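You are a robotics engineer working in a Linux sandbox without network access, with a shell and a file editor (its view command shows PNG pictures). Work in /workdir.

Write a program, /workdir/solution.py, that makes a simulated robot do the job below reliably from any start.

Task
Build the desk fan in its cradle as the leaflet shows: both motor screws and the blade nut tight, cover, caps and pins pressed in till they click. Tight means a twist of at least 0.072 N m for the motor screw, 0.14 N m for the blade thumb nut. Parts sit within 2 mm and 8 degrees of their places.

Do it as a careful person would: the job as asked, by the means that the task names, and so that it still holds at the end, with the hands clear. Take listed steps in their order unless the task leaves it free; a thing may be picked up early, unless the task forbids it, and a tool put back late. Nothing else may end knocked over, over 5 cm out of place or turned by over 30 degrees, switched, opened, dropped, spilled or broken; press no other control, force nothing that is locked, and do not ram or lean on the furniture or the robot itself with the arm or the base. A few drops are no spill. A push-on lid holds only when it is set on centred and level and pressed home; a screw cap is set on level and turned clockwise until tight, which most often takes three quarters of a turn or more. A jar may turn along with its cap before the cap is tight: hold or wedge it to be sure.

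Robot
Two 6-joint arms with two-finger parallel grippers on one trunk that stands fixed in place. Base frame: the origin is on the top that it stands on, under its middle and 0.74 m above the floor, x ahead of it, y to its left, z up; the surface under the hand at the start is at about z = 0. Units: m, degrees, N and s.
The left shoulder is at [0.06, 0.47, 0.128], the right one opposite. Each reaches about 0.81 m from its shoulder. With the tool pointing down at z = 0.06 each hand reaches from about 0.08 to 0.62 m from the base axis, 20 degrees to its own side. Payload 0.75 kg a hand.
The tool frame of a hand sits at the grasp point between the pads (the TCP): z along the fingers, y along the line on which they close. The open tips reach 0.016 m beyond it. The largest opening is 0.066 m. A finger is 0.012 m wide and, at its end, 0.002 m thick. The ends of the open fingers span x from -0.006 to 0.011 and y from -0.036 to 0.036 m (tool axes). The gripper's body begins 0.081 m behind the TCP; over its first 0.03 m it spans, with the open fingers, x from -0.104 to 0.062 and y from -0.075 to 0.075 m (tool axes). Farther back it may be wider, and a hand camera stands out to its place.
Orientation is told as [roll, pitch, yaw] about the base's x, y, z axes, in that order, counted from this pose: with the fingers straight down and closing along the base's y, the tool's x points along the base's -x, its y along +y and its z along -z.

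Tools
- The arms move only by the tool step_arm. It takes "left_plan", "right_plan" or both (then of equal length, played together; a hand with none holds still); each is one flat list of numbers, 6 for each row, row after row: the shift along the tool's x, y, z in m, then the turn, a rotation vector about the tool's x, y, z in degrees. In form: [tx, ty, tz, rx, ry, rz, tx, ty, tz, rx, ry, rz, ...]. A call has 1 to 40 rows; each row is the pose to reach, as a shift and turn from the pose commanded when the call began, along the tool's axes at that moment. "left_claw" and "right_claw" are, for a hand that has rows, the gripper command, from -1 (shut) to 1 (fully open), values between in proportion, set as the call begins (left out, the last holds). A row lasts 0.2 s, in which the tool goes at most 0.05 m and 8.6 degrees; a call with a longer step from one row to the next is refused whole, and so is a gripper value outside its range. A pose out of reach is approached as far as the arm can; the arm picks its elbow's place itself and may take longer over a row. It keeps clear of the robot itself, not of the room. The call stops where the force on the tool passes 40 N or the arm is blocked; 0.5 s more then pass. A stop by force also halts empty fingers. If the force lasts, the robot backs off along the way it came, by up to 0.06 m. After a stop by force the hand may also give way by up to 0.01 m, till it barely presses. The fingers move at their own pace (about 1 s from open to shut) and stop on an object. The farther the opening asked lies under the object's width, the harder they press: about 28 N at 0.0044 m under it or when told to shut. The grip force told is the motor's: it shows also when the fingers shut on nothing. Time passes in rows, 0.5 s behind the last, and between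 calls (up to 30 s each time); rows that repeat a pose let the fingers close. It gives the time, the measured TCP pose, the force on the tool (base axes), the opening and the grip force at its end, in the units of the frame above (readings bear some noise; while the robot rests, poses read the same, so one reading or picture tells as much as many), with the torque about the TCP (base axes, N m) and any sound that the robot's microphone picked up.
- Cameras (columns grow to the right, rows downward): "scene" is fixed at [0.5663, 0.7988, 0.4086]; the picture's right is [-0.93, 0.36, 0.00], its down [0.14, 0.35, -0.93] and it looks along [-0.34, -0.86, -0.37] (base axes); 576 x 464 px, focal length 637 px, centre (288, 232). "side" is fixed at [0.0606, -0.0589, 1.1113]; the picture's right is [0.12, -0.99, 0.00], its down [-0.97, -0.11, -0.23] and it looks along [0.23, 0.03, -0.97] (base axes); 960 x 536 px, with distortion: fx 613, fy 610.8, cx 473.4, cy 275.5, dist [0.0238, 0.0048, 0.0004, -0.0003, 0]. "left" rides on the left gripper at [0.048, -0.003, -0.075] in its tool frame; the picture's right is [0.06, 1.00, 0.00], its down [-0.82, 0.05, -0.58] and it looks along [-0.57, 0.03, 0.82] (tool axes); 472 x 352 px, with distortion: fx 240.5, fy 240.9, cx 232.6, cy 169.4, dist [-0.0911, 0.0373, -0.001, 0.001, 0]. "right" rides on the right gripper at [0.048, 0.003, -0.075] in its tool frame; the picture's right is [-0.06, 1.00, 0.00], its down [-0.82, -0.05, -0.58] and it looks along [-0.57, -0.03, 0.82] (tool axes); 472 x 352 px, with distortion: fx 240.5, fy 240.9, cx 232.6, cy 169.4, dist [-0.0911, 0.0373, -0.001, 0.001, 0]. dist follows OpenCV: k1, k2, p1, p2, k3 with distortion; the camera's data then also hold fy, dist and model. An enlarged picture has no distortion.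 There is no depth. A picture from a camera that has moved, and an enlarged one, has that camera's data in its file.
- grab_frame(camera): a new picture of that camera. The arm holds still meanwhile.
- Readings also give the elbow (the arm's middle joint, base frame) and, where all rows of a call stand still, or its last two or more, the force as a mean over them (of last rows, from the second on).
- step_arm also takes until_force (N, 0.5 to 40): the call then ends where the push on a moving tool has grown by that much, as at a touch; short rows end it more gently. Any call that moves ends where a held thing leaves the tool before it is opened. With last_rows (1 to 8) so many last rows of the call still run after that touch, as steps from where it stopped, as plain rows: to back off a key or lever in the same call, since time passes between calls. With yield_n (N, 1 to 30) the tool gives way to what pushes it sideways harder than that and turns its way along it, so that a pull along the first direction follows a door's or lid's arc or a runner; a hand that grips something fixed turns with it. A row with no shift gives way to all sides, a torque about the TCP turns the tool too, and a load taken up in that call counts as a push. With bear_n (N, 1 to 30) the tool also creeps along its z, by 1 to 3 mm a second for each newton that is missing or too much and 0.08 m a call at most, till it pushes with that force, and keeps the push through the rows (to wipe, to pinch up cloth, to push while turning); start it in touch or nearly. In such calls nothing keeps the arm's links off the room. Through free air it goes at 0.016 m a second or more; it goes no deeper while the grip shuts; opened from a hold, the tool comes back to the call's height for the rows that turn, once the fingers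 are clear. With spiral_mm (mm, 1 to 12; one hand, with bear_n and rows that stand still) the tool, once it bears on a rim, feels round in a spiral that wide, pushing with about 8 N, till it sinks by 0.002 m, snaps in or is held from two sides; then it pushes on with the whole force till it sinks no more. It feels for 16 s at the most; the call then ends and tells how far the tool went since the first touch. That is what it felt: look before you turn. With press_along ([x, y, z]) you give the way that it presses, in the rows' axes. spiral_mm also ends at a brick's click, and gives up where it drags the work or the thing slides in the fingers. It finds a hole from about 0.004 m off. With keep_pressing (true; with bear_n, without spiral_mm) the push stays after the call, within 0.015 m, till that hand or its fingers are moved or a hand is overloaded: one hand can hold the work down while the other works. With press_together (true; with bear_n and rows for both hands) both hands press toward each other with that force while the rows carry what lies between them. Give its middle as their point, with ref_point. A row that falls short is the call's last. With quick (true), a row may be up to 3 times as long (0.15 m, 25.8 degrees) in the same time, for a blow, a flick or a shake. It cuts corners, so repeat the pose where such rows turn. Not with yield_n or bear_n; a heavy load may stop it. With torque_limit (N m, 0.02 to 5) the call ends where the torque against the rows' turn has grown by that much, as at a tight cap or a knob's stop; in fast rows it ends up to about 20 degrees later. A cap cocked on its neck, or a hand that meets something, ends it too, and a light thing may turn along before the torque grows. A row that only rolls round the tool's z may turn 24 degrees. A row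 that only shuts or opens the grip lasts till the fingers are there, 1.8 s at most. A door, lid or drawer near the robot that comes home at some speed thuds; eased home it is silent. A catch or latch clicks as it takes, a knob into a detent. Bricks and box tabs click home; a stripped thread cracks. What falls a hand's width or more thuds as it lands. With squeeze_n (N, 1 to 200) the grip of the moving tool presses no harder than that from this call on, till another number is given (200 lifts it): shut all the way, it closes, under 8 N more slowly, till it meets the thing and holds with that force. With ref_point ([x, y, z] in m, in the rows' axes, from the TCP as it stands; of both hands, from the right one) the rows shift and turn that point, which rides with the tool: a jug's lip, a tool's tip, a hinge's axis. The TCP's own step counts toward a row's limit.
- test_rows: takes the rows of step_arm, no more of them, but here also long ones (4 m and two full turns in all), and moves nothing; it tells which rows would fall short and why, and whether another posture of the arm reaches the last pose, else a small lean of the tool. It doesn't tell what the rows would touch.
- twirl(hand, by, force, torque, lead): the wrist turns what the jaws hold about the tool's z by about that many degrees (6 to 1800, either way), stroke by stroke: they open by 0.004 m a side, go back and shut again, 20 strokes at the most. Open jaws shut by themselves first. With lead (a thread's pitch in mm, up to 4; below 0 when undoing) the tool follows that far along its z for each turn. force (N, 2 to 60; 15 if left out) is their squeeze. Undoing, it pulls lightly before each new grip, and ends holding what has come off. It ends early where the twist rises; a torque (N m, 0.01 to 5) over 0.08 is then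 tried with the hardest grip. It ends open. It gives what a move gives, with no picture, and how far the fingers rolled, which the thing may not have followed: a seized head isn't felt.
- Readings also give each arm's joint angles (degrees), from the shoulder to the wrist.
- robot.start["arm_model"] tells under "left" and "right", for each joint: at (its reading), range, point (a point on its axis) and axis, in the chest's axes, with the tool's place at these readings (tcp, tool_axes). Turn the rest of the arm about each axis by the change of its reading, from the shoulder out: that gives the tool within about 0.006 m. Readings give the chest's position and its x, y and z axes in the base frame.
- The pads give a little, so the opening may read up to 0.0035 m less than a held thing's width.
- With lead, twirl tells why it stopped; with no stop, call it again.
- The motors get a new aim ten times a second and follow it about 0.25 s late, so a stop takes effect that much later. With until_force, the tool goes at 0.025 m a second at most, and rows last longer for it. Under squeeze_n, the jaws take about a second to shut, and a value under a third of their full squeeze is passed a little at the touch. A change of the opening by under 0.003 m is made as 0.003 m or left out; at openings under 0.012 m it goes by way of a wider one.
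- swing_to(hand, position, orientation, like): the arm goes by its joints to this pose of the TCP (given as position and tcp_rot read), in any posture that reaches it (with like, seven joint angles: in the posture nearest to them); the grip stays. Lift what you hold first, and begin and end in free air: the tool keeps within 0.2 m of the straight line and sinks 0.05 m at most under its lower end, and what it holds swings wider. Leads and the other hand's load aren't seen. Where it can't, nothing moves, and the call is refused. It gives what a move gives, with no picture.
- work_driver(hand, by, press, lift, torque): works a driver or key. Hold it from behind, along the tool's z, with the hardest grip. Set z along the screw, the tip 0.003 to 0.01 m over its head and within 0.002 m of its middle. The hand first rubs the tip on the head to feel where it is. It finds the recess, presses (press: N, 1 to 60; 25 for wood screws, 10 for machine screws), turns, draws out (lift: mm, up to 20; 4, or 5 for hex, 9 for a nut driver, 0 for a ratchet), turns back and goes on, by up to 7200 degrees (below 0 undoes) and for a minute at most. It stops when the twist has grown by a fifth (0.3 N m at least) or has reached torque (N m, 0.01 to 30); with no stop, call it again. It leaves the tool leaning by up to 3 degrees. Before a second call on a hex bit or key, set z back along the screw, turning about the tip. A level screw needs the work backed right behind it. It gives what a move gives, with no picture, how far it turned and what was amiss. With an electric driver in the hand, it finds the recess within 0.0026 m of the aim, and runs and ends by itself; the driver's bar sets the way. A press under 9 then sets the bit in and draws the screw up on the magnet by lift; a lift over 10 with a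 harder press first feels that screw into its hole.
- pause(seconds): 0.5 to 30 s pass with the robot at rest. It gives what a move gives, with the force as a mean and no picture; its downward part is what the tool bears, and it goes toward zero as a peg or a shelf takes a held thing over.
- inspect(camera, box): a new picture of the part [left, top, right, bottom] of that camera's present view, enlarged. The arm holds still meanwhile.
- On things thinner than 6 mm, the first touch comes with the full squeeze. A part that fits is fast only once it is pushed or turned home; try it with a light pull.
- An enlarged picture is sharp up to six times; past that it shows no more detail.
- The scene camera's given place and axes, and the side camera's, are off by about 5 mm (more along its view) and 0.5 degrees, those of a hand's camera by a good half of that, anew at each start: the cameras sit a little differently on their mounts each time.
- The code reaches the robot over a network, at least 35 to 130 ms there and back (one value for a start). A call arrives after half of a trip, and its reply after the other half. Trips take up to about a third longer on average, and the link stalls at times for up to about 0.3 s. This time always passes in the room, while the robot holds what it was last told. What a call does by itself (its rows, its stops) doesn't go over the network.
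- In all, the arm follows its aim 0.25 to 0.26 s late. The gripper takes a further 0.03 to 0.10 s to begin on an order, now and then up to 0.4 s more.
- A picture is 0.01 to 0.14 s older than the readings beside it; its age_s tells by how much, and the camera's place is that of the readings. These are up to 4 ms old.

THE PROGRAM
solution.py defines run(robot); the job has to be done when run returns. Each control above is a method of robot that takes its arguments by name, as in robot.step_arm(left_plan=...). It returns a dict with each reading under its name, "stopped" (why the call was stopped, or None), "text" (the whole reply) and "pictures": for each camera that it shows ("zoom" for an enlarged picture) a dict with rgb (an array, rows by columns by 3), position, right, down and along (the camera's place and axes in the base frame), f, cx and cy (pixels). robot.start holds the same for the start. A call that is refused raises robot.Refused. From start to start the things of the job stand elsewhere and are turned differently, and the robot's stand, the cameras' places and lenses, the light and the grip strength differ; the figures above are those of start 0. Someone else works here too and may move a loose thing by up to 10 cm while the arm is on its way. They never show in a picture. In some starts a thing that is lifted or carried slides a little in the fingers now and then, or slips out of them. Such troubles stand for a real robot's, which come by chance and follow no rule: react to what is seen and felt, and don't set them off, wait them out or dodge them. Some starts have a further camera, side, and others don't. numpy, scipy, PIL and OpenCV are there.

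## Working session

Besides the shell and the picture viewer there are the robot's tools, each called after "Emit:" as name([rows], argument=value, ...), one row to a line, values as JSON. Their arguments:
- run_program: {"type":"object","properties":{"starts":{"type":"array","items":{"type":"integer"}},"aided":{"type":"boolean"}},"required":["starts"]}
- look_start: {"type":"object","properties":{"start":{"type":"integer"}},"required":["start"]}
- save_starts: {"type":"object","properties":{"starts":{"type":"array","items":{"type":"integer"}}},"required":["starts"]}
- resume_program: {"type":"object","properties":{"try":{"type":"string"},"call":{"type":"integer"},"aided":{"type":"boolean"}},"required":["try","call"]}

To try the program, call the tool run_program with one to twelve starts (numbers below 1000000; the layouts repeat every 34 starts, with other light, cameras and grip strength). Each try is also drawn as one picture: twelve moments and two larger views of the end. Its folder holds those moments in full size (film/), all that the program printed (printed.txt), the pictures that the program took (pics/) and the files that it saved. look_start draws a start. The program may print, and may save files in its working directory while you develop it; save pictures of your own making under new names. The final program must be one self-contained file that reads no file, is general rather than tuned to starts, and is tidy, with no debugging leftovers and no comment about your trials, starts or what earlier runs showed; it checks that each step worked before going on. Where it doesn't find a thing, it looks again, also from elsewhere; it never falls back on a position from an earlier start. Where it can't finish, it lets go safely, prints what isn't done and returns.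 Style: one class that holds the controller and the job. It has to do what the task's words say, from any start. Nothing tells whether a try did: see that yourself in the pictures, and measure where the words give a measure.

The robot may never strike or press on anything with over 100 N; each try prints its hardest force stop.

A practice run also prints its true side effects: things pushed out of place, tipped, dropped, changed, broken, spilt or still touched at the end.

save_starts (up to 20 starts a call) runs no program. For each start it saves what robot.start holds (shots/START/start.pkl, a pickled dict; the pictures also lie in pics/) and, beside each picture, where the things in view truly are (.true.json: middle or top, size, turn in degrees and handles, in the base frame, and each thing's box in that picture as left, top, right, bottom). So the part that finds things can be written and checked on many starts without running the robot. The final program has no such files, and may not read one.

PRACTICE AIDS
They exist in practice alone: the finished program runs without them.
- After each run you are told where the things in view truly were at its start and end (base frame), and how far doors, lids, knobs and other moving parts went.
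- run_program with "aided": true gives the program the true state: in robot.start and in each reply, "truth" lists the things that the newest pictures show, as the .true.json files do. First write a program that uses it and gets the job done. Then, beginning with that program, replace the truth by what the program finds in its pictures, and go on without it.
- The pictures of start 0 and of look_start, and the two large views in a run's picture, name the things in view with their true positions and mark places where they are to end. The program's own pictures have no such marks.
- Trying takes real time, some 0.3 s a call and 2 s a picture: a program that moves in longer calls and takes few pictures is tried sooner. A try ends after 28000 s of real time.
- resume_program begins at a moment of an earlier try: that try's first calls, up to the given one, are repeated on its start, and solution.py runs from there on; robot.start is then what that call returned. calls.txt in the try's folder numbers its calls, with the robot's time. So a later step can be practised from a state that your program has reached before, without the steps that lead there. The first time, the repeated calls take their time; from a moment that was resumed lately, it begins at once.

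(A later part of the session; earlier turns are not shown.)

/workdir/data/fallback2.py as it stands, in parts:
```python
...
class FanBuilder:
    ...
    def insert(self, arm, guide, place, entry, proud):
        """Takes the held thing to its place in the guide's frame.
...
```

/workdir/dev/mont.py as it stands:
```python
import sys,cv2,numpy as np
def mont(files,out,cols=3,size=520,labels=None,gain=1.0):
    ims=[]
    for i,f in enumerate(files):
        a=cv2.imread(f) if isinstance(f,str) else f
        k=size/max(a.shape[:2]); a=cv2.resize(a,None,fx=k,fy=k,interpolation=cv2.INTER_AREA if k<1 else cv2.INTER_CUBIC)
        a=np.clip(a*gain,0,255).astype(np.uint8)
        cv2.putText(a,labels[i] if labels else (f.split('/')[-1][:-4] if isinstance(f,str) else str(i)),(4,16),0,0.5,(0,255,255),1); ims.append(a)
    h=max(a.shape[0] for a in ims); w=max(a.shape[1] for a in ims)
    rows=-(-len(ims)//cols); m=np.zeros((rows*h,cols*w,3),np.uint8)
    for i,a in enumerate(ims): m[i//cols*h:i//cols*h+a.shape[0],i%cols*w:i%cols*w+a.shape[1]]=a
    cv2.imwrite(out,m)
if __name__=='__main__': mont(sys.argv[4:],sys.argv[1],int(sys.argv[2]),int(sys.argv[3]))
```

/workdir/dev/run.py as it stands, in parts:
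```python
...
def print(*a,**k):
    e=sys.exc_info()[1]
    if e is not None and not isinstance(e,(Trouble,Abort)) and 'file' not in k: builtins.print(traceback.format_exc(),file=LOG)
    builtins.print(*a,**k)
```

View /workdir/v/a.png

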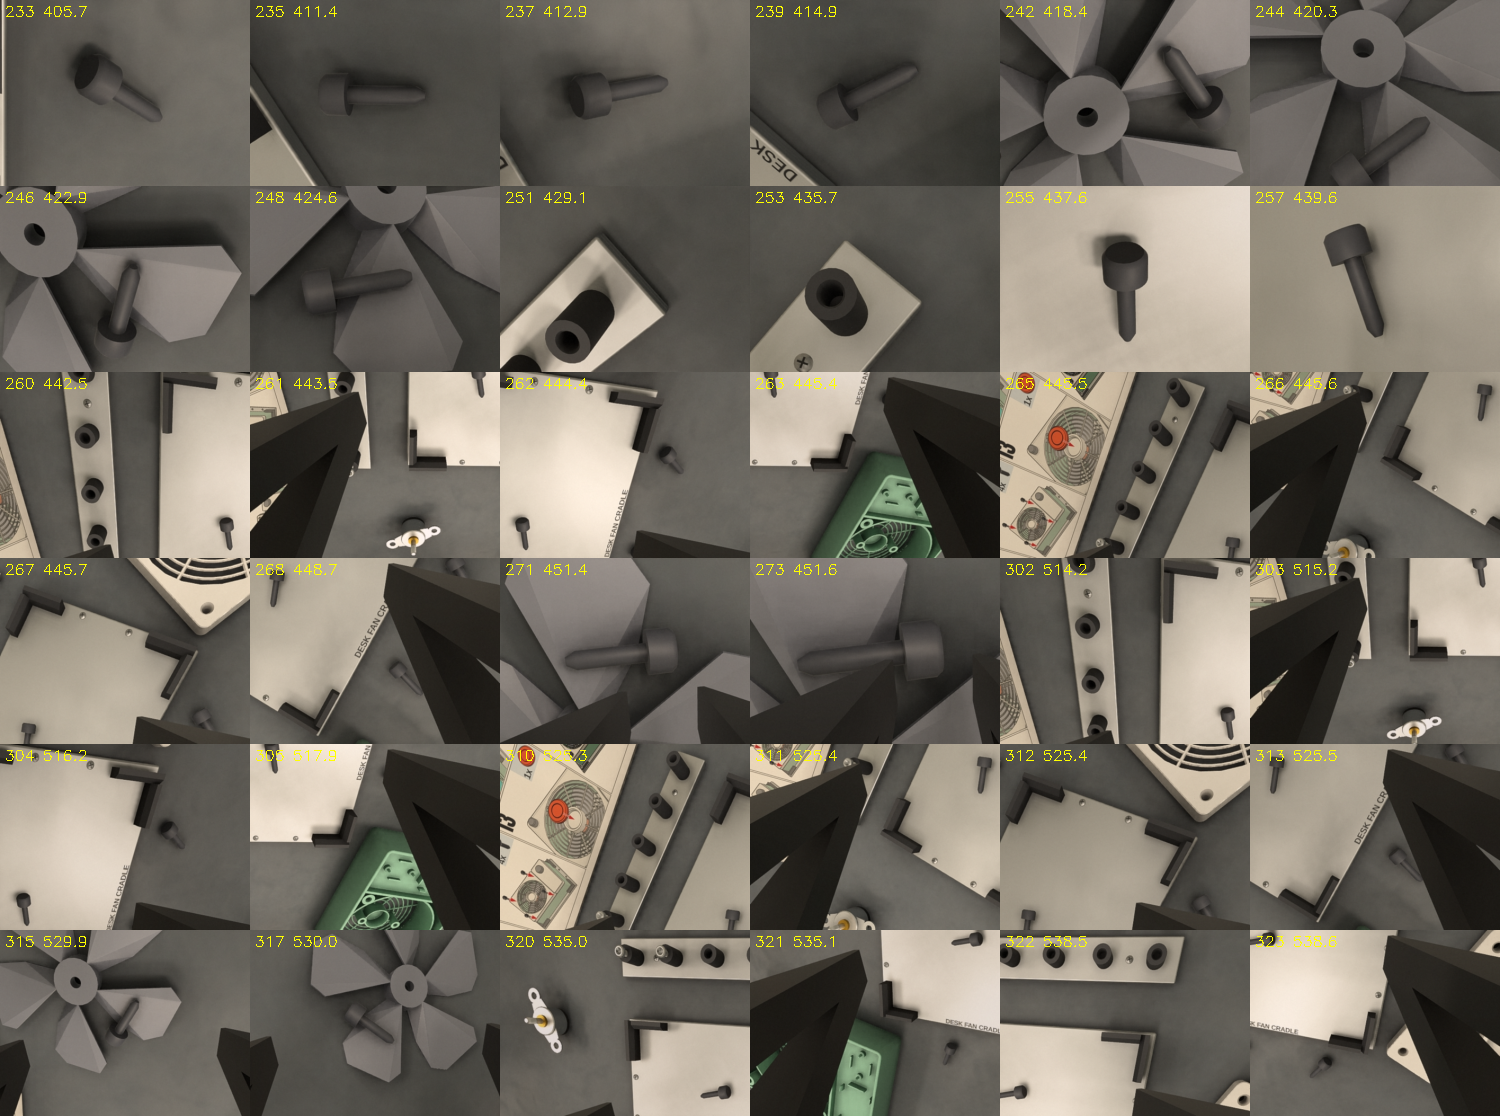

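Emit:
run_program(starts=[24,25,26,27,28])

```text
start 24: the program ran to its end; ended at 2176 s after 1398 calls; force stops 1, the hardest at 40 N; side effects: none; picture: runs/089_start24/film.png
truly, at the start (base frame, m): desk fan housing middle [0.27, 0.213, 0.024], turned 3.0 degrees; eared motor middle [0.459, 0.279, 0.023], turned -94.0 degrees; fan rotor middle [0.513, -0.369, 0.005], turned 175.0 degrees; battery pack middle [0.435, 0.178, 0.009], turned 0.0 degrees; speed board middle [0.421, -0.253, 0.014], turned 50.0 degrees; front guard middle [0.086, -0.157, 0.014], turned 87.0 degrees; motor screw middle [0.45, 0.055, 0.03], turned 0.0 degrees; motor screw middle [0.45, 0.015, 0.03], turned 0.0 degrees; push pin middle [0.321, -0.07, 0.013], turned 41.0 degrees; push pin middle [0.271, -0.054, 0.013], turned 168.0 degrees; push pin middle [0.427, -0.019, 0.005], turned 53.0 degrees; push pin middle [0.453, -0.358, 0.005], turned -106.0 degrees; blade thumb nut middle [0.54, 0.369, 0.007], turned -91.0 degrees; battery cover middle [0.309, -0.408, 0.01], turned 28.0 degrees; speed wheel cap middle [0.384, -0.556, 0.007], turned 116.0 degrees; hub cap middle [0.19, -0.317, 0.005], turned 107.0 degrees
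truly, at the end (base frame, m): desk fan housing middle [0.317, -0.044, 0.032], turned 0.0 degrees; eared motor middle [0.317, -0.015, 0.034], turned 178.0 degrees; fan rotor middle [0.317, -0.017, 0.043], turned 72.0 degrees; battery pack middle [0.289, -0.115, 0.055], turned -180.0 degrees; speed board middle [0.355, -0.116, 0.064], turned 0.0 degrees; front guard middle [0.317, -0.015, 0.063], turned -180.0 degrees; push pin middle [0.375, 0.043, 0.06], turned -13.0 degrees; push pin middle [0.259, 0.043, 0.06], turned -34.0 degrees; push pin middle [0.375, -0.073, 0.06], turned 97.0 degrees; push pin middle [0.259, -0.073, 0.06], turned -139.0 degrees; blade thumb nut middle [0.317, -0.015, 0.055], turned -41.0 degrees; battery cover middle [0.317, -0.115, 0.059], turned 0.0 degrees; speed wheel cap middle [0.355, -0.117, 0.076], turned -81.0 degrees; hub cap middle [0.317, -0.015, 0.077], turned -3.0 degrees; electric cross screwdriver middle [0.309, 0.381, 0.159], turned 1.0 degrees; way bar (green end pushed in: it drives in; red: o middle [0.311, 0.376, 0.109], slid to 0.005 (shut -0.005, open 0.005)
truly, parts that move: way bar (green end pushed in: it drives in; red: o slides from -5 (shut) to 5 (open) mm: 5 at the start, 5 to 5 on the way, 5 at the end
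1163 s: the rotor isn't where it was
1740 s: stopped in row 2 (right hand): the force on the tool passed its limit at 40 N (the readings are from after the stop); the commanded pose is now the measured one
The fan is built.

start 25: the program ran to its end; ended at 1722 s after 1195 calls; force stops 0; side effects: none; picture: runs/089_start25/film.png
truly, at the start (base frame, m): desk fan housing middle [0.17, 0.154, 0.024], turned 97.0 degrees; eared motor middle [0.497, 0.33, 0.023], turned 8.0 degrees; fan rotor middle [0.53, -0.384, 0.005], turned -124.0 degrees; battery pack middle [0.432, 0.248, 0.009], turned 106.0 degrees; speed board middle [0.368, -0.241, 0.014], turned 126.0 degrees; front guard middle [0.217, -0.239, 0.014], turned -124.0 degrees; motor screw middle [0.45, 0.055, 0.03], turned 0.0 degrees; motor screw middle [0.45, 0.015, 0.03], turned 0.0 degrees; push pin middle [0.372, -0.195, 0.005], turned 59.0 degrees; push pin middle [0.461, -0.386, 0.005], turned 180.0 degrees; push pin middle [0.417, -0.012, 0.005], turned -9.0 degrees; push pin middle [0.453, 0.119, 0.005], turned -35.0 degrees; blade thumb nut middle [0.415, -0.073, 0.007], turned -73.0 degrees; battery cover middle [0.25, -0.428, 0.01], turned 1.0 degrees; speed wheel cap middle [0.392, -0.318, 0.007], turned -139.0 degrees; hub cap middle [0.373, -0.56, 0.005], turned -158.0 degrees
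truly, at the end (base frame, m): desk fan housing middle [0.318, -0.044, 0.032], turned 0.0 degrees; eared motor middle [0.318, -0.015, 0.034], turned 0.0 degrees; fan rotor middle [0.317, -0.014, 0.043], turned -27.0 degrees; battery pack middle [0.289, -0.117, 0.055], turned 0.0 degrees; speed board middle [0.355, -0.116, 0.064], turned 0.0 degrees; front guard middle [0.318, -0.015, 0.063], turned 0.0 degrees; motor screw middle [0.344, -0.015, 0.028], turned -164.0 degrees; motor screw middle [0.292, -0.015, 0.028], turned -149.0 degrees; push pin middle [0.376, 0.043, 0.06], turned 101.0 degrees; push pin middle [0.26, -0.073, 0.06], turned 176.0 degrees; push pin middle [0.376, -0.073, 0.06], turned -126.0 degrees; push pin middle [0.26, 0.043, 0.06], turned -30.0 degrees; blade thumb nut middle [0.318, -0.015, 0.055], turned -47.0 degrees; battery cover middle [0.318, -0.115, 0.059], turned 0.0 degrees; speed wheel cap middle [0.355, -0.116, 0.075], turned 39.0 degrees; hub cap middle [0.318, -0.015, 0.077], turned 40.0 degrees
The fan is built.

start 26: the program ran to its end; ended at 822 s after 510 calls; force stops 0; side effects: none; picture: runs/089_start26/film.png
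truly, at the start (base frame, m): desk fan housing middle [0.231, 0.261, 0.024], turned 83.0 degrees; eared motor middle [0.419, 0.186, 0.023], turned 58.0 degrees; fan rotor middle [0.452, -0.428, 0.005], turned 13.0 degrees; battery pack middle [0.393, 0.288, 0.009], turned 146.0 degrees; speed board middle [0.487, -0.277, 0.014], turned -57.0 degrees; front guard middle [0.216, -0.214, 0.014], turned -7.0 degrees; push pin middle [0.284, 0.105, 0.013], turned 59.0 degrees; push pin middle [0.162, 0.129, 0.005], turned -164.0 degrees; push pin middle [0.228, 0.09, 0.013], turned -110.0 degrees; push pin middle [0.307, 0.034, 0.013], turned -41.0 degrees; blade thumb nut middle [0.476, 0.331, 0.007], turned 129.0 degrees; battery cover middle [0.274, -0.399, 0.01], turned 9.0 degrees; speed wheel cap middle [0.025, -0.32, 0.007], turned 89.0 degrees; hub cap middle [0.296, -0.488, 0.005], turned -97.0 degrees; cross screwdriver middle [0.347, 0.431, 0.101], turned 0.0 degrees; electric cross screwdriver middle [0.265, 0.433, 0.159], turned 68.0 degrees
truly, at the end (base frame, m): desk fan housing middle [0.266, 0.006, 0.032], turned 0.0 degrees; eared motor middle [0.267, 0.034, 0.034], turned 0.0 degrees; fan rotor middle [0.452, -0.428, 0.005], turned 13.0 degrees; battery pack middle [0.393, 0.288, 0.009], turned 146.0 degrees; speed board middle [0.487, -0.277, 0.014], turned -57.0 degrees; front guard middle [0.216, -0.214, 0.014], turned -7.0 degrees; motor screw middle [0.292, 0.035, 0.032], turned 1.0 degrees; push pin middle [0.13, -0.069, 0.005], turned 91.0 degrees; push pin middle [0.162, 0.129, 0.005], turned -164.0 degrees; push pin middle [0.126, 0.006, 0.005], turned 0.0 degrees; push pin middle [0.112, 0.082, 0.005], turned 58.0 degrees; blade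 thumb nut middle [0.476, 0.331, 0.007], turned 129.0 degrees; battery cover middle [0.274, -0.399, 0.01], turned 9.0 degrees; speed wheel cap middle [0.025, -0.32, 0.007], turned 89.0 degrees; hub cap middle [0.296, -0.488, 0.005], turned -97.0 degrees; electric cross screwdriver middle [0.265, 0.433, 0.159], turned 68.0 degrees
truly, parts that move: way bar (green end pushed in: it drives in; red: o slides from -5 (shut) to 5 (open) mm: 5 at the start, 5 to 5 on the way, 5 at the end; electric cross screwdriver shaft turns from 0 (shut) to 360 (open) degrees: -0 at the start, -0 to -0 on the way, -0 at the end
768 s: out of the left arm's reach
776 s: out of the left arm's reach
785 s: out of the left arm's reach
794 s: out of the left arm's reach
803 s: out of the left arm's reach
812 s: out of the left arm's reach
Not done (out of the left arm's reach): tightening the motor screws, rotor, blade nut, battery, speed board, battery cover, speed wheel cap, front guard, push pins, hub cap.

start 27: the program ran to its end; ended at 2211 s after 1476 calls; force stops 0; side effects: none; picture: runs/089_start27/film.png
truly, at the start (base frame, m): desk fan housing middle [0.259, 0.198, 0.024], turned 16.0 degrees; eared motor middle [0.419, 0.135, 0.023], turned -102.0 degrees; fan rotor middle [0.555, -0.389, 0.005], turned -120.0 degrees; battery pack middle [0.545, 0.354, 0.009], turned -154.0 degrees; speed board middle [0.408, -0.227, 0.014], turned 45.0 degrees; front guard middle [0.213, -0.235, 0.014], turned 64.0 degrees; motor screw middle [0.45, 0.055, 0.03], turned 0.0 degrees; motor screw middle [0.45, 0.015, 0.03], turned 0.0 degrees; push pin middle [0.312, -0.029, 0.013], turned 173.0 degrees; push pin middle [0.279, -0.079, 0.013], turned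 5.0 degrees; push pin middle [0.318, 0.033, 0.013], turned -21.0 degrees; push pin middle [0.431, -0.43, 0.005], turned -73.0 degrees; blade thumb nut middle [0.416, -0.131, 0.007], turned -162.0 degrees; battery cover middle [0.219, -0.428, 0.01], turned -9.0 degrees; speed wheel cap middle [0.313, -0.599, 0.007], turned -2.0 degrees; hub cap middle [0.409, -0.507, 0.005], turned 50.0 degrees
truly, at the end (base frame, m): desk fan housing middle [0.317, -0.045, 0.032], turned 0.0 degrees; eared motor middle [0.317, -0.016, 0.034], turned 178.0 degrees; fan rotor middle [0.318, -0.015, 0.043], turned -113.0 degrees; battery pack middle [0.289, -0.115, 0.055], turned 0.0 degrees; speed board middle [0.355, -0.117, 0.064], turned -180.0 degrees; front guard middle [0.317, -0.016, 0.063], turned -180.0 degrees; motor screw middle [0.343, -0.016, 0.028], turned -48.0 degrees; motor screw middle [0.291, -0.016, 0.028], turned 147.0 degrees; push pin middle [0.375, 0.043, 0.06], turned 39.0 degrees; push pin middle [0.259, -0.074, 0.06], turned 48.0 degrees; push pin middle [0.259, 0.042, 0.06], turned 68.0 degrees; push pin middle [0.375, -0.073, 0.06], turned 179.0 degrees; blade thumb nut middle [0.317, -0.016, 0.055], turned -142.0 degrees; battery cover middle [0.318, -0.115, 0.059], turned 0.0 degrees; speed wheel cap middle [0.355, -0.117, 0.075], turned 138.0 degrees; hub cap middle [0.317, -0.016, 0.077], turned 132.0 degrees
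1269 s: stopped in row 6 (right hand): the held thing left the tool; the commanded pose is now the measured one
1683 s: the front guard isn't where it was
The fan is built.

start 28: the program ran to its end; ended at 10712 s after 5225 calls; force stops 0; side effects: none; picture: runs/089_start28/film.png
truly, at the start (base frame, m): desk fan housing middle [0.194, 0.217, 0.024], turned 114.0 degrees; eared motor middle [0.19, 0.055, 0.023], turned -176.0 degrees; fan rotor middle [0.492, -0.492, 0.005], turned 38.0 degrees; battery pack middle [0.609, 0.23, 0.009], turned -160.0 degrees; speed board middle [0.388, -0.217, 0.014], turned -53.0 degrees; front guard middle [0.158, -0.285, 0.014], turned -179.0 degrees; motor screw middle [0.45, 0.055, 0.03], turned 0.0 degrees; motor screw middle [0.45, 0.015, 0.03], turned 0.0 degrees; push pin middle [0.207, -0.135, 0.005], turned 154.0 degrees; push pin middle [0.386, 0.021, 0.013], turned -100.0 degrees; push pin middle [0.477, -0.015, 0.008], turned 83.0 degrees; push pin middle [0.361, 0.083, 0.005], turned 146.0 degrees; blade thumb nut middle [0.413, 0.081, 0.007], turned -67.0 degrees; battery cover middle [0.336, -0.305, 0.01], turned 1.0 degrees; speed wheel cap middle [0.565, -0.36, 0.007], turned 170.0 degrees; hub cap middle [0.274, -0.481, 0.005], turned 56.0 degrees
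truly, at the end (base frame, m): desk fan housing middle [0.316, -0.044, 0.032], turned 0.0 degrees; eared motor middle [0.16, 0.059, 0.014], turned 30.0 degrees; fan rotor middle [0.492, -0.492, 0.005], turned 38.0 degrees; battery pack middle [0.609, 0.23, 0.009], turned -160.0 degrees; speed board middle [0.388, -0.217, 0.014], turned -53.0 degrees; front guard middle [0.158, -0.285, 0.014], turned -179.0 degrees; motor screw middle [0.45, 0.055, 0.03], turned 0.0 degrees; motor screw middle [0.449, 0.016, 0.03], turned -1.0 degrees; push pin middle [0.207, -0.135, 0.005], turned 154.0 degrees; push pin middle [0.001, -0.047, 0.005], turned -58.0 degrees; push pin middle [0.159, -0.073, 0.005], turned -94.0 degrees; push pin middle [0.361, 0.083, 0.005], turned 146.0 degrees; blade thumb nut middle [0.413, 0.081, 0.007], turned -67.0 degrees; battery cover middle [0.336, -0.305, 0.01], turned 1.0 degrees; speed wheel cap middle [0.565, -0.36, 0.007], turned 170.0 degrees; hub cap middle [0.274, -0.481, 0.005], turned 56.0 degrees
2028 s: the push pin wasn't found
3608 s: the push pin wasn't found
5317 s: the push pin wasn't found
6818 s: the push pin wasn't found
8369 s: the push pin wasn't found
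9884 s: the push pin wasn't found
9884 s: the push pin wasn't found
9912 s: something holds the right arm back
9958 s: something holds the right arm back
10116 s: the motor isn't where it was
10246 s: something holds the left arm back
10304 s: something holds the right arm back
10362 s: something holds the left arm back
10549 s: stopped in row 17 (left hand): the held thing left the tool; the commanded pose is now the measured one
10702 s: the fingers missed the tipped motor
Not done (the fingers missed the tipped motor): motor, setting the motor screws, tightening the motor screws, rotor, blade nut, battery, speed board, battery cover, speed wheel cap, front guard, push pins, hub cap.
```

```bash
cd /workdir; cat > dev/shots.py <<'E'
"""shots.py RUN t0 t1 [cols size every]: the program's own pictures between two robot times"""
import glob,cv2,sys,os
sys.path.insert(0,'/workdir/dev')
from mont import mont
run=sys.argv[1]; t0,t1=map(float,sys.argv[2:4]); a=list(map(int,sys.argv[4:]))+[6,250,1][len(sys.argv)-4:]
ins=[(int(c[0]),float(c[1])) for c in (l.split() for l in open(f'/workdir/runs/{run}/calls.txt')) if c[-1]=='inspect']
F=sorted(glob.glob(f'/workdir/runs/{run}/pics/*_zoom.png'),key=lambda f:int(os.path.basename(f).split('_')[0]))
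S=[(n,t,f) for (n,t),f in zip(ins,F) if t0<=t<=t1][::a[2]]; print(len(ins),len(F),len(S)); S=S[:36]
mont([cv2.imread(f) for _,_,f in S],'/workdir/v/a.png',a[0],a[1],[f'{n} {t}' for n,t,_ in S])
E
cat src/54_plan.py; sed -n 1,57p src/15_tables.py; grep -n -A14 "def driver_drawing" src/12_parts.py
```

```text
    # -------------------------------------------------------------- planning

    @staticmethod
    def grasps(thing, rough, roll=0):
        """The ways to hold a thing, as tool poses in its frame; rough ones only serve to move it about the bench.

        roll: how far the hand leans to the side of a lying thing.
        """
        part, ways = thing.part, []
        spare = min(part.spare, 7 * MM) if rough else part.spare

        def add(ends, cost=0.0, width=part.width, spare=spare):
            ways.append(SimpleNamespace(pose=tool_at(ends), width=width, opening=width + spare, cost=cost, rough=rough))

        if part is DRIVER:
            add(shift(*part.hold) @ turn(y=-14) @ shift(z=-0.014))
        elif part is ROTOR:
            leans = (0, 15, -15, 30, -30) if rough else (0,)
            for gap, closing, lean in itertools.product(range(106, 466, 72), ACROSS, leans):
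                add(turn(z=gap) @ shift(5 * MM, 0, part.hold[2]) @ turn(z=closing) @ turn(y=lean))
        elif part is NUT and not rough:
            for closing in part.closings:
                add(shift(*part.hold) @ turn(z=closing) @ shift(-FINGER_ENDS[0]))
        elif part is PIN or part.lies and tilt(thing.pose) > 30:
            slope = tilt(thing.pose)
            skews = range(0, 180, 30) if not 20 < slope < 160 else (0, 22, -22) if rough else (0,)
            leans = range(-50, 51, 10) if slope < 160 else (30, -30)
            for hold, skew, lean, closing in itertools.product(part.holds[:None if rough else 1], skews, leans, ACROSS):
                along, width, depth, most, cost = hold
                lengthwise, askew = depth < 0, abs(skew) == 22
                centre = shift(z=along * MM) @ turn(y=slope) @ turn(z=skew + 90 * lengthwise)
                centre = centre @ turn(x=roll) @ turn(y=lean)
                ends = centre @ shift(0 if lengthwise else -lean / 20 * MM, 0, -depth * MM) @ turn(z=closing)
                if -lean <= most and (not lengthwise or 70 < slope < 100 and abs(lean) <= 20 and skew == roll == 0):
                    add(ends, cost + 2 * askew + abs(roll) / 5, (width + 1.5 * askew) * MM)
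        else:
            offsets = {COVER.name: (0, 20, -20, 40, -40, 56, -56), BATTERY.name: (0, 13, -13, 25, -25)}
            offsets = offsets.get(part.name, (0,))[:None if rough else 3 if part is COVER else 1]
            steepest = 60 if rough and part not in (HOUSING, GUARD) else 40
            rises = (0, 4.5) if rough and part in (NUT, WHEEL, BATTERY) else (0,)
            leans = range(-steepest, steepest + 1, 10)
            for closing, lean, offset, rise in itertools.product(part.closings, leans, offsets, rises):
                height = rise + 3 * abs(np.sin(lean * DEG))
                ends = shift(*part.hold) @ turn(z=closing) @ shift(offset * MM, 0, height * MM)
                add(ends @ turn(y=lean), abs(offset) / 8 + rise)
        return ways

    def ease(self, arm, poses, width, touching, brush=0.5):
        """How awkward it is for the arm to take the tool poses; infinite where it can't.

        brush: how deep (mm) the fingers may brush what stands beside them.
        """
        postures = []
        corners = FINGER_ENDS + np.array([(0.005 * a, width / 2 * b, 0) for a, b in CORNERS])
        for pose in poses:
            postures.append(posture(arm.base, pose))
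            if postures[-1] is None or apply(pose, corners)[:, 2].min() < -1.5 * MM:
                return np.inf
        body, fingers = (gaps.min() / MM for gaps in self.clearance(arm, postures, width, None, touching, True))
        if body < 8 or fingers < -brush:
            return np.inf
        margins = np.minimum(postures - LOWEST, HIGHEST - postures).min(0) / DEG
        return (np.maximum(1 - margins / (10, 10, 22, 20, 22, 20), 0) ** 2).sum() * 6 \
            + max(1 - body / 30, 0) ** 2 * 3 + max(1 - fingers / 5, 0) ** 2 * 8 + ((180 - tilt(poses[0])) / 17) ** 2

    @staticmethod
    def approach(tool):
        """A tool pose and those on the straight way to it."""
        return [tool @ shift(z=-back * MM) for back in (0, 8, 17, 28, 50)]

    @staticmethod
    def stale(thing, tool):
        """The cost of a tool pose for being like those that were tried on the thing before."""
        return 12 * sum(norm((tool - old)[:3, :3].ravel()) < 0.3 and norm((tool - old)[:3, 3]) < 0.012
                        for old in thing.tried)

    def picks(self, thing, rough=False, pose=None, ignore=()):
        """The feasible ways to take the thing up, the easiest first: (cost, arm, grasp)."""
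        there = thing if pose is None else SimpleNamespace(part=thing.part, pose=pose)
        picks = []
        for roll in (0, 15, -15) if rough and thing.part.lies else (0,):
            for arm, grasp in itertools.product(self.arms, self.grasps(there, rough, roll)):
                tool = there.pose @ grasp.pose
                poses = [*self.approach(tool), raised(tool, 0.012), raised(tool, 0.025)]
                cost = grasp.cost + self.ease(arm, poses, grasp.opening, [thing.name, *ignore], 1 if rough else 0.5)
                if cost < np.inf:
                    picks.append((cost + self.stale(thing, tool), arm, grasp))
            if any(pick[0] < EASY for pick in picks):
                break
        return sorted(picks, key=lambda pick: pick[0])

    def plan(self, thing, picks, seats, touching=()):
        """The best way to take the thing to one of the seats, or None."""
        best = None
        for cost, arm, grasp in picks[:80]:
            for seat in seats if best is None or cost < best.cost - 0.1 else ():
                poses = [seat @ grasp.pose, raised(seat @ grasp.pose, 0.045)]
                total = cost + self.ease(arm, poses, grasp.width + 6 * MM, [thing.name, *touching])
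                if total < (best.cost if best else np.inf):
                    best = SimpleNamespace(cost=total, arm=arm, grasp=grasp, seat=seat)
        return best

    def free_spots(self, thing):
        """Places on the bare bench with room for the thing, those between the arms first."""
        part = thing.part
        grid = np.array([(x, y, 0) for x in np.arange(-0.2, 0.21, 0.015) for y in np.arange(-0.36, 0.37, 0.015)])
        half = part.blocks[0, 4] * MM if part.fold in (1, 2) else max(part.radius, part.model.middle[2] + 4 * MM)
        room = self.gaps(grid, [thing.name]) - half
        between = (self.left.base[:3, 3] + self.right.base[:3, 3]) / 2 * (1, 1, 0) + (0.14, 0, 0)
        grid, costs = grid[room > 0.012], (norm(grid - between) + 6 * np.maximum(0.035 - room, 0))[room > 0.012]
        spots = []
        for spot in grid[np.argsort(costs)]:
            if all(norm(spot - other) > 0.045 for other in spots):
                spots.append(spot)
        return spots[:24]

    def rests(self, thing, spot, attitude):
        """The thing's poses at a spot on the bench, turned all ways, that keep clear of the other things."""
        balls, poses = thing.part.balls, [shift(*spot) @ turn(z=yaw) @ attitude for yaw in range(0, 360, 30)]
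        return [pose for pose in poses
                if (self.gaps(apply(pose, balls[:, :3]), [thing.name]) - balls[:, 3]).min() > 7 * MM]

    def plan_aside(self, thing, picks, seats, touching):
        """The best way to put the thing on the bare bench, so that it can go from there to one of the seats."""
        part, attitude, best = thing.part, shift(), (np.inf, None)
        if part.lies:
            attitude = lie(part, 0, -115 if tilt(thing.pose) > 160 else -part.lies[0][1])
            attitude = raised(attitude, -apply(attitude, part.model.points)[:, 2].min())
        for spot in self.free_spots(thing):
            ways = [self.plan(thing, picks, [rest]) for rest in self.rests(thing, spot, attitude)]
            for way in sorted(filter(None, ways), key=lambda way: way.cost):
                if not seats or tilt(attitude) > 100:
                    return way
                onward = self.plan(thing, self.picks(thing, pose=way.seat), seats, touching)
                cost = onward.cost if onward else 100 + norm(spot[:2] - seats[0][:2, 3])
                if cost < 17:
                    return way
                best = min(best, (cost, way), key=lambda item: item[0])
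        return best[1]

    @staticmethod
    def floor_of(thing):
        return max(min(thing.pose[2, 3], apply(thing.pose, thing.part.model.points)[:, 2].min()), 0)

    def pushes(self, thing, yaw):
        """The ways to set shut fingers behind a thing, to push it along the yaw."""
        own, floor = self.blocks[thing.name], self.floor_of(thing)
        aim = own[:4 if thing.part.lies else 1, :2].mean(0) * MM
        # Pushed from its tip, a pin may get up on its head.
        upsets = bool(thing.part.lies) and thing.pose[:3, 2] @ apply(turn(z=yaw), (1, 0, 0)) > 0.6
        for height in (2.5, 8):
            behind = apply(lying(*aim, yaw, floor + height * MM), np.arange(130)[:, None] * (-MM, 0, 0))
            x, y, z = behind[(self.gaps(behind, blocks=own) > 2 * MM).argmax()]
            slants = itertools.product(self.arms, (90, -90), (0, 15, -15, -30), (0, 20, -20, 40, -40), (4, 12, 24))
            for arm, flip, back, aside, gap in slants:
                start = tool_at(lying(x, y, yaw, z) @ shift(-gap * MM) @ turn(aside, -back) @ turn(z=flip))
                cost = height / 3 + gap / 10 + 12 * upsets + self.ease(arm, self.approach(start), 0, [])
                yield SimpleNamespace(cost=cost, arm=arm, start=start, opening=0, gap=gap * MM, pose=thing.pose)

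    def pinches(self, thing):
        """The ways to pinch an oblong thing askew, which turns it some way, to drag it."""
        for arm, grasp, skew in itertools.product(self.arms, self.grasps(thing, True), (20, -20, 35, -35)):
            opening = (grasp.opening + 0.016 * np.sin(abs(skew) * DEG)) / np.cos(skew * DEG)
            if thing.part.fold in (1, 2) and opening < OPEN:
                ends = shift(*apply(thing.pose @ grasp.pose, FINGER_ENDS))
                skewed, turned = (ends @ turn(z=skew * share) @ inverse(ends) @ thing.pose for share in (1, 0.7))
                start = skewed @ grasp.pose
                cost = self.ease(arm, self.approach(start), opening, [thing.name], 1.5)
                yield SimpleNamespace(cost=cost, arm=arm, start=start, opening=opening, gap=0, pose=turned)

    def plan_shove(self, thing):
        """The best way to slide a thing to where it can be taken up, or None."""
        centres, radii = apply(thing.pose, thing.part.balls[:, :3]), thing.part.balls[:, 3]
        pinches, best = list(self.pinches(thing)), None
        for yaw in range(0, 360, 30):
            along, runs = apply(turn(z=yaw), (1, 0, 0)), np.arange(0, 0.1, 0.003)
            sunk = np.array([(radii - self.gaps(centres + along * run, [thing.name])).max() for run in runs])
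            under = self.middle(thing) * (1, 1, 0) + along * runs[:, None]
            under[:, 2] = max(self.floor_of(thing) - 9 * MM, 0)
            borne = (self.gaps(under, [thing.name]) < 0) | (under[:, 2] == 0)
            free = runs[(sunk > max(sunk[0], 0) + MM) | (borne < borne[0])].min(initial=1)
            ways = sorted([*self.pushes(thing, yaw), *pinches], key=lambda way: way.cost)[:20] if free > 0.008 else []
            for run in [run for run in (0.008, 0.015, 0.025, 0.05, 0.09) if run < free]:
                ends = [shift(*along * (run + way.gap)) @ way.start for way in ways]
                costs = []
                for way, end in zip(ways, ends):
                    path = [blend(end, way.start, share) for share in np.arange(0, 1, 0.006 / (run + way.gap))]
                    costs.append(way.cost + self.stale(thing, way.start) + run / 0.03
                                 + self.ease(way.arm, path + self.approach(end), way.opening, [thing.name], 1.5))
                if min(costs) < (best.cost if best else np.inf):
                    way, end = ways[np.argmin(costs)], ends[np.argmin(costs)]
                    pose = shift(*along * run) @ way.pose
                    cost = min(costs) + min((pick[0] for pick in self.picks(thing, True, pose)), default=100)
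                    if cost < (best.cost if best else np.inf):
                        best = SimpleNamespace(**{**vars(way), "cost": cost, "end": end, "pose": pose})
        return best

# A finger as a wedge of half spaces (x, y from the pad outward, z | limit), a little oversize.
FINGER_WEDGE = np.array([[1, 0, 0.39, 0.0158], [-1, 0, 0.39, 0.0100], [0, -1, -0.02, -0.0002],
                         [0, 1, 0.42, 0.0100], [0, 1, 0, 0.028], [1, 0, 0, 0.032], [0, 0, 1, 0.0172],
                         [0, 0, -1, 0.09]])
# The robot as balls (frame, x, y, z, radius in mm); a finger's y counts from its pad.
BODY = np.array([(1, 0, 0, z, 55) for z in (110, 180, 250, 300)] + [(2, 0, 0, 0, 55)]
                + [(2, x, 0, 0, 40) for x in range(60, 301, 48)] + [(6, 0, 0, z, 42) for z in (-160, -120)]
                + [(6, x, y, -86, 20) for x in (-8, 8) for y in range(-60, 61, 24)]
                + [(6, 51, 0, -74, 19), (6, 35, 0, -100, 22), (6, -55, 0, -135, 32)]
                + [(6, x, y, z, 22) for x, z in ((-98, -113), (-76, -116), (-92, -138)) for y in (-10, 10)], float)
FINGER = np.array([(x, 1 + 0.28 * back, 15 - back, 1 + 0.19 * back) for back in (0, 3, 7, 12, 19, 28, 40, 55, 70)
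                   for x in np.linspace(-1.9 - 0.21 * back, 6.9 + 0.12 * back, 3)])
# How far (degrees) friction lets each joint trail its aim.
PLAY = np.radians([0.1, 0.65, 0.3, 0.13, 0.15, 0.13])
STIFFNESS = np.array([80, 265, 227, 10, 37, 10])
FINGER_ENDS, OPEN = np.array([3, 0, 16]) * MM, 66 * MM
# Nearer than this to the axis of its waist, an arm's wrist can't be steered.
WRIST_OUT = 0.085
PARKED = np.radians([-50, -18, 112, 0, 80, 0])
# How far (mm, degrees) an arm's stand, its joint zeros and its camera may be off.
DOUBT = np.r_[np.array([60, 60, 2, 0.5, 0.5, 1.2]) * UNITS, np.radians([0.01, 0.4, 0.4, 3, 2.5, 2.5]),
              np.array([3, 3, 3.5, 0.25, 0.25, 0.25]) * UNITS]

# The bench round the cradle as blocks: x, y, yaw, half length, half width, corner radius, top (mm).
BENCH = {
    "back wall": [(925, 0, 0, 500, 1500, 0, 2000)],
    "side wall": [(0, -1097, 0, 1500, 500, 0, 2000)],
    "leaflet": [(400, 0, 0, 250 - 25 * i, 270, 0, 45 * (i + 1)) for i in range(6)],
    "spares": [(359, 456, 0, 63, 143, 0, 44)],
    "stand": [(37.5, 423.5, 0, 98, 36, 0, 70), (78, 425, 0, 18, 18, 18, 205)],
    "plate": [(0, 0, 0, 79.5, 111.5, 0, 8)],
    "brackets": [(x * a, y * b, 0, dx, dy, 0, 24.2) for a in (1, -1) for b in (1, -1)
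                 for x, y, dx, dy in ((74.2, 87.6, 3.5, 19.2), (59, 103.4, 18.6, 3.5))],
    "rack": [(133, 0, 0, 16, 118, 0, 6)] + [(133, y, 0, 7, 7, 7, 38 if y > 50 else 32) for y in range(-100, 101, 40)],
}
FAN = np.array([(0, 0, 0, 70, 99, 6, 75)], float)
# Round its own base the robot refuses to take a hand into this block.
KEEP_OUT = np.array([(0, 0, 0, 100, 81, 49, 85)], float)
# Where a screw's tip is in each post of the rack.
POSTS = np.array([(133.05, y, 21) for y in range(100, -101, -40)]) * MM
# The costs of a grasp below which no other is sought, and above which it is taken only if there is no better way.
EASY, AWKWARD = 12, 22
RING = np.c_[disc(0.015)[::9], np.zeros(8)]
BENCH_TOP = SimpleNamespace(part=None, pose=shift())
AREA = (-330, 400), (-600, 520)
SPOTS = [(x, y) for i, y in enumerate((0.4, 0.23, 0.07, -0.1, -0.26, -0.4, -0.53))
         for x in (-0.23, -0.07, 0.11, 0.28)[::(-1) ** i]
         if not (x > 0.2 and abs(y) < 0.15 or x < 0 and y > 0.3 or x < -0.2 and y < -0.3)] + [(-0.18, -0.52)]
# Raised where a step didn't work out.
Trouble = RuntimeError


def tool_at(ends):
    """The tool pose that puts the fingers' ends at a pose, pointing down its z."""
    return ends @ DOWN @ shift(*-FINGER_ENDS)

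105:def driver_drawing():
106-    """The electric driver, from the tip of its bit."""
107-    cross = np.vstack(round_about([(5, -1.2), (5, 1.2), (1.2, 1.2)], 4))
108-    pad = [(-20.3, y, z) for y, z in ((13, 126.1), (13, 190.3), (-13, 190.3), (-13, 126.1), (13, 126.1))]
109-    tubes = [post(5.9, 123, 210, BLUE, 14.6 * a, 14.8 * b) for a, b in CORNERS] + [post(3.3, 28, 58, ANY)]
110-    lines = [rim(LIGHT, 220.8, cross), (BLUE, *pad), (ANY, *np.c_[disc(3.2)[24:49], [13.3] * 25]),
111-             (ANY, (0, 0, 0), (0, 0, 0.1))]
112-    return drawing(2, [(216, None, oblong(-19.8, 19.8, -20.2, 20.2, 5.5))], tubes, lines, 116)
113-
114-
115-def part(name, model, blocks, fold, level, hold, width, spare=16, closings=None, lies=(), holds=()):
116-    """A kind of part, with its origin in the middle of its underside.
117-
118-    blocks: the room it takes, as in BENCH. fold: how often it repeats in a full turn (0: round).
119-    level: the height of its plainest edges as it lies on the bench.
```

Emit:
look_start(start=26)

```text
clock: 0.0
left_position: [0.4367, 0.37, 0.2164]
left_tcp_rot: [0.1, 0.8, 0.3]
left_contact_force: [0.0, 0.4, -0.2]
left_wrist_torque: [-0.04, 0.01, -0.01]
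left_width: 0.066
left_finger_force: 0.0
left_joint angles: [14.8, 6.4, 0.0, 84.2, 0.1, 90.3, 15.0]
left_elbow: [0.15, 0.446, 0.4192]
right_position: [0.3957, -0.471, 0.211]
right_tcp_rot: [0.0, 0.7, 0.0]
right_contact_force: [0.7, 0.2, -0.1]
right_wrist_torque: [-0.03, 0.01, -0.02]
right_width: 0.066
right_finger_force: 0.1
right_joint angles: [-0.2, -3.9, 0.0, 97.9, 0.0, 86.8, -0.2]
right_elbow: [0.0988, -0.47, 0.431]
chest position: [0.0003, 0.0002, 0.1281]
chest axes: [[1.0, 0.0, 0.0], [0.0, 1.0, 0.0], [0.0, 0.0, 1.0]]
pictures: runs/090_start26/pics/000_scene.png, runs/090_start26/pics/000_right.png, runs/090_start26/pics/000_left.png, runs/090_start26/pics/000_side.png
```

Emit:
look_start(start=28)

```text
clock: 0.0
left_position: [0.3694, 0.1934, 0.2157]
left_tcp_rot: [0.7, 0.6, -0.2]
left_contact_force: [0.1, 0.3, -0.2]
left_wrist_torque: [-0.03, -0.02, 0.01]
left_width: 0.066
left_finger_force: 0.0
left_joint angles: [41.9, 11.6, 0.0, 77.4, -0.1, 92.0, 41.5]
left_elbow: [0.1481, 0.3911, 0.41]
right_position: [0.2708, -0.0996, 0.2706]
right_tcp_rot: [-0.7, 0.4, 0.2]
right_contact_force: [0.9, -0.6, 0.0]
right_wrist_torque: [0.04, -0.04, -0.02]
right_width: 0.066
right_finger_force: 0.2
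right_joint angles: [60.3, 15.4, 0.0, 61.4, 0.0, 104.1, 60.1]
right_elbow: [0.1281, -0.351, 0.402]
chest position: [0.0001, -0.0001, 0.1281]
chest axes: [[1.0, 0.0004, 0.0], [-0.0004, 1.0, 0.0], [0.0, 0.0, 1.0]]
pictures: runs/091_start28/pics/000_scene.png, runs/091_start28/pics/000_right.png, runs/091_start28/pics/000_left.png, runs/091_start28/pics/000_side.png
```

```bash
cd /workdir; python3 - <<'E'
import cv2,numpy as np
a=[cv2.imread(f'runs/090_start26/pics/000_{k}.png') for k in ('side','scene','left')]
b=cv2.imread('runs/091_start28/pics/000_side.png')
W=np.zeros((536+536,960+576,3),np.uint8); W[:536,:960]=a[0]; W[:464,960:]=a[1]; W[536:,:960]=b; W[536:536+352,960:960+472]=a[2]
cv2.imwrite('v/b.png',W)
E
python3 dev/shots.py 089_start26 740 790 3 450
```

```text
234 234 7
```

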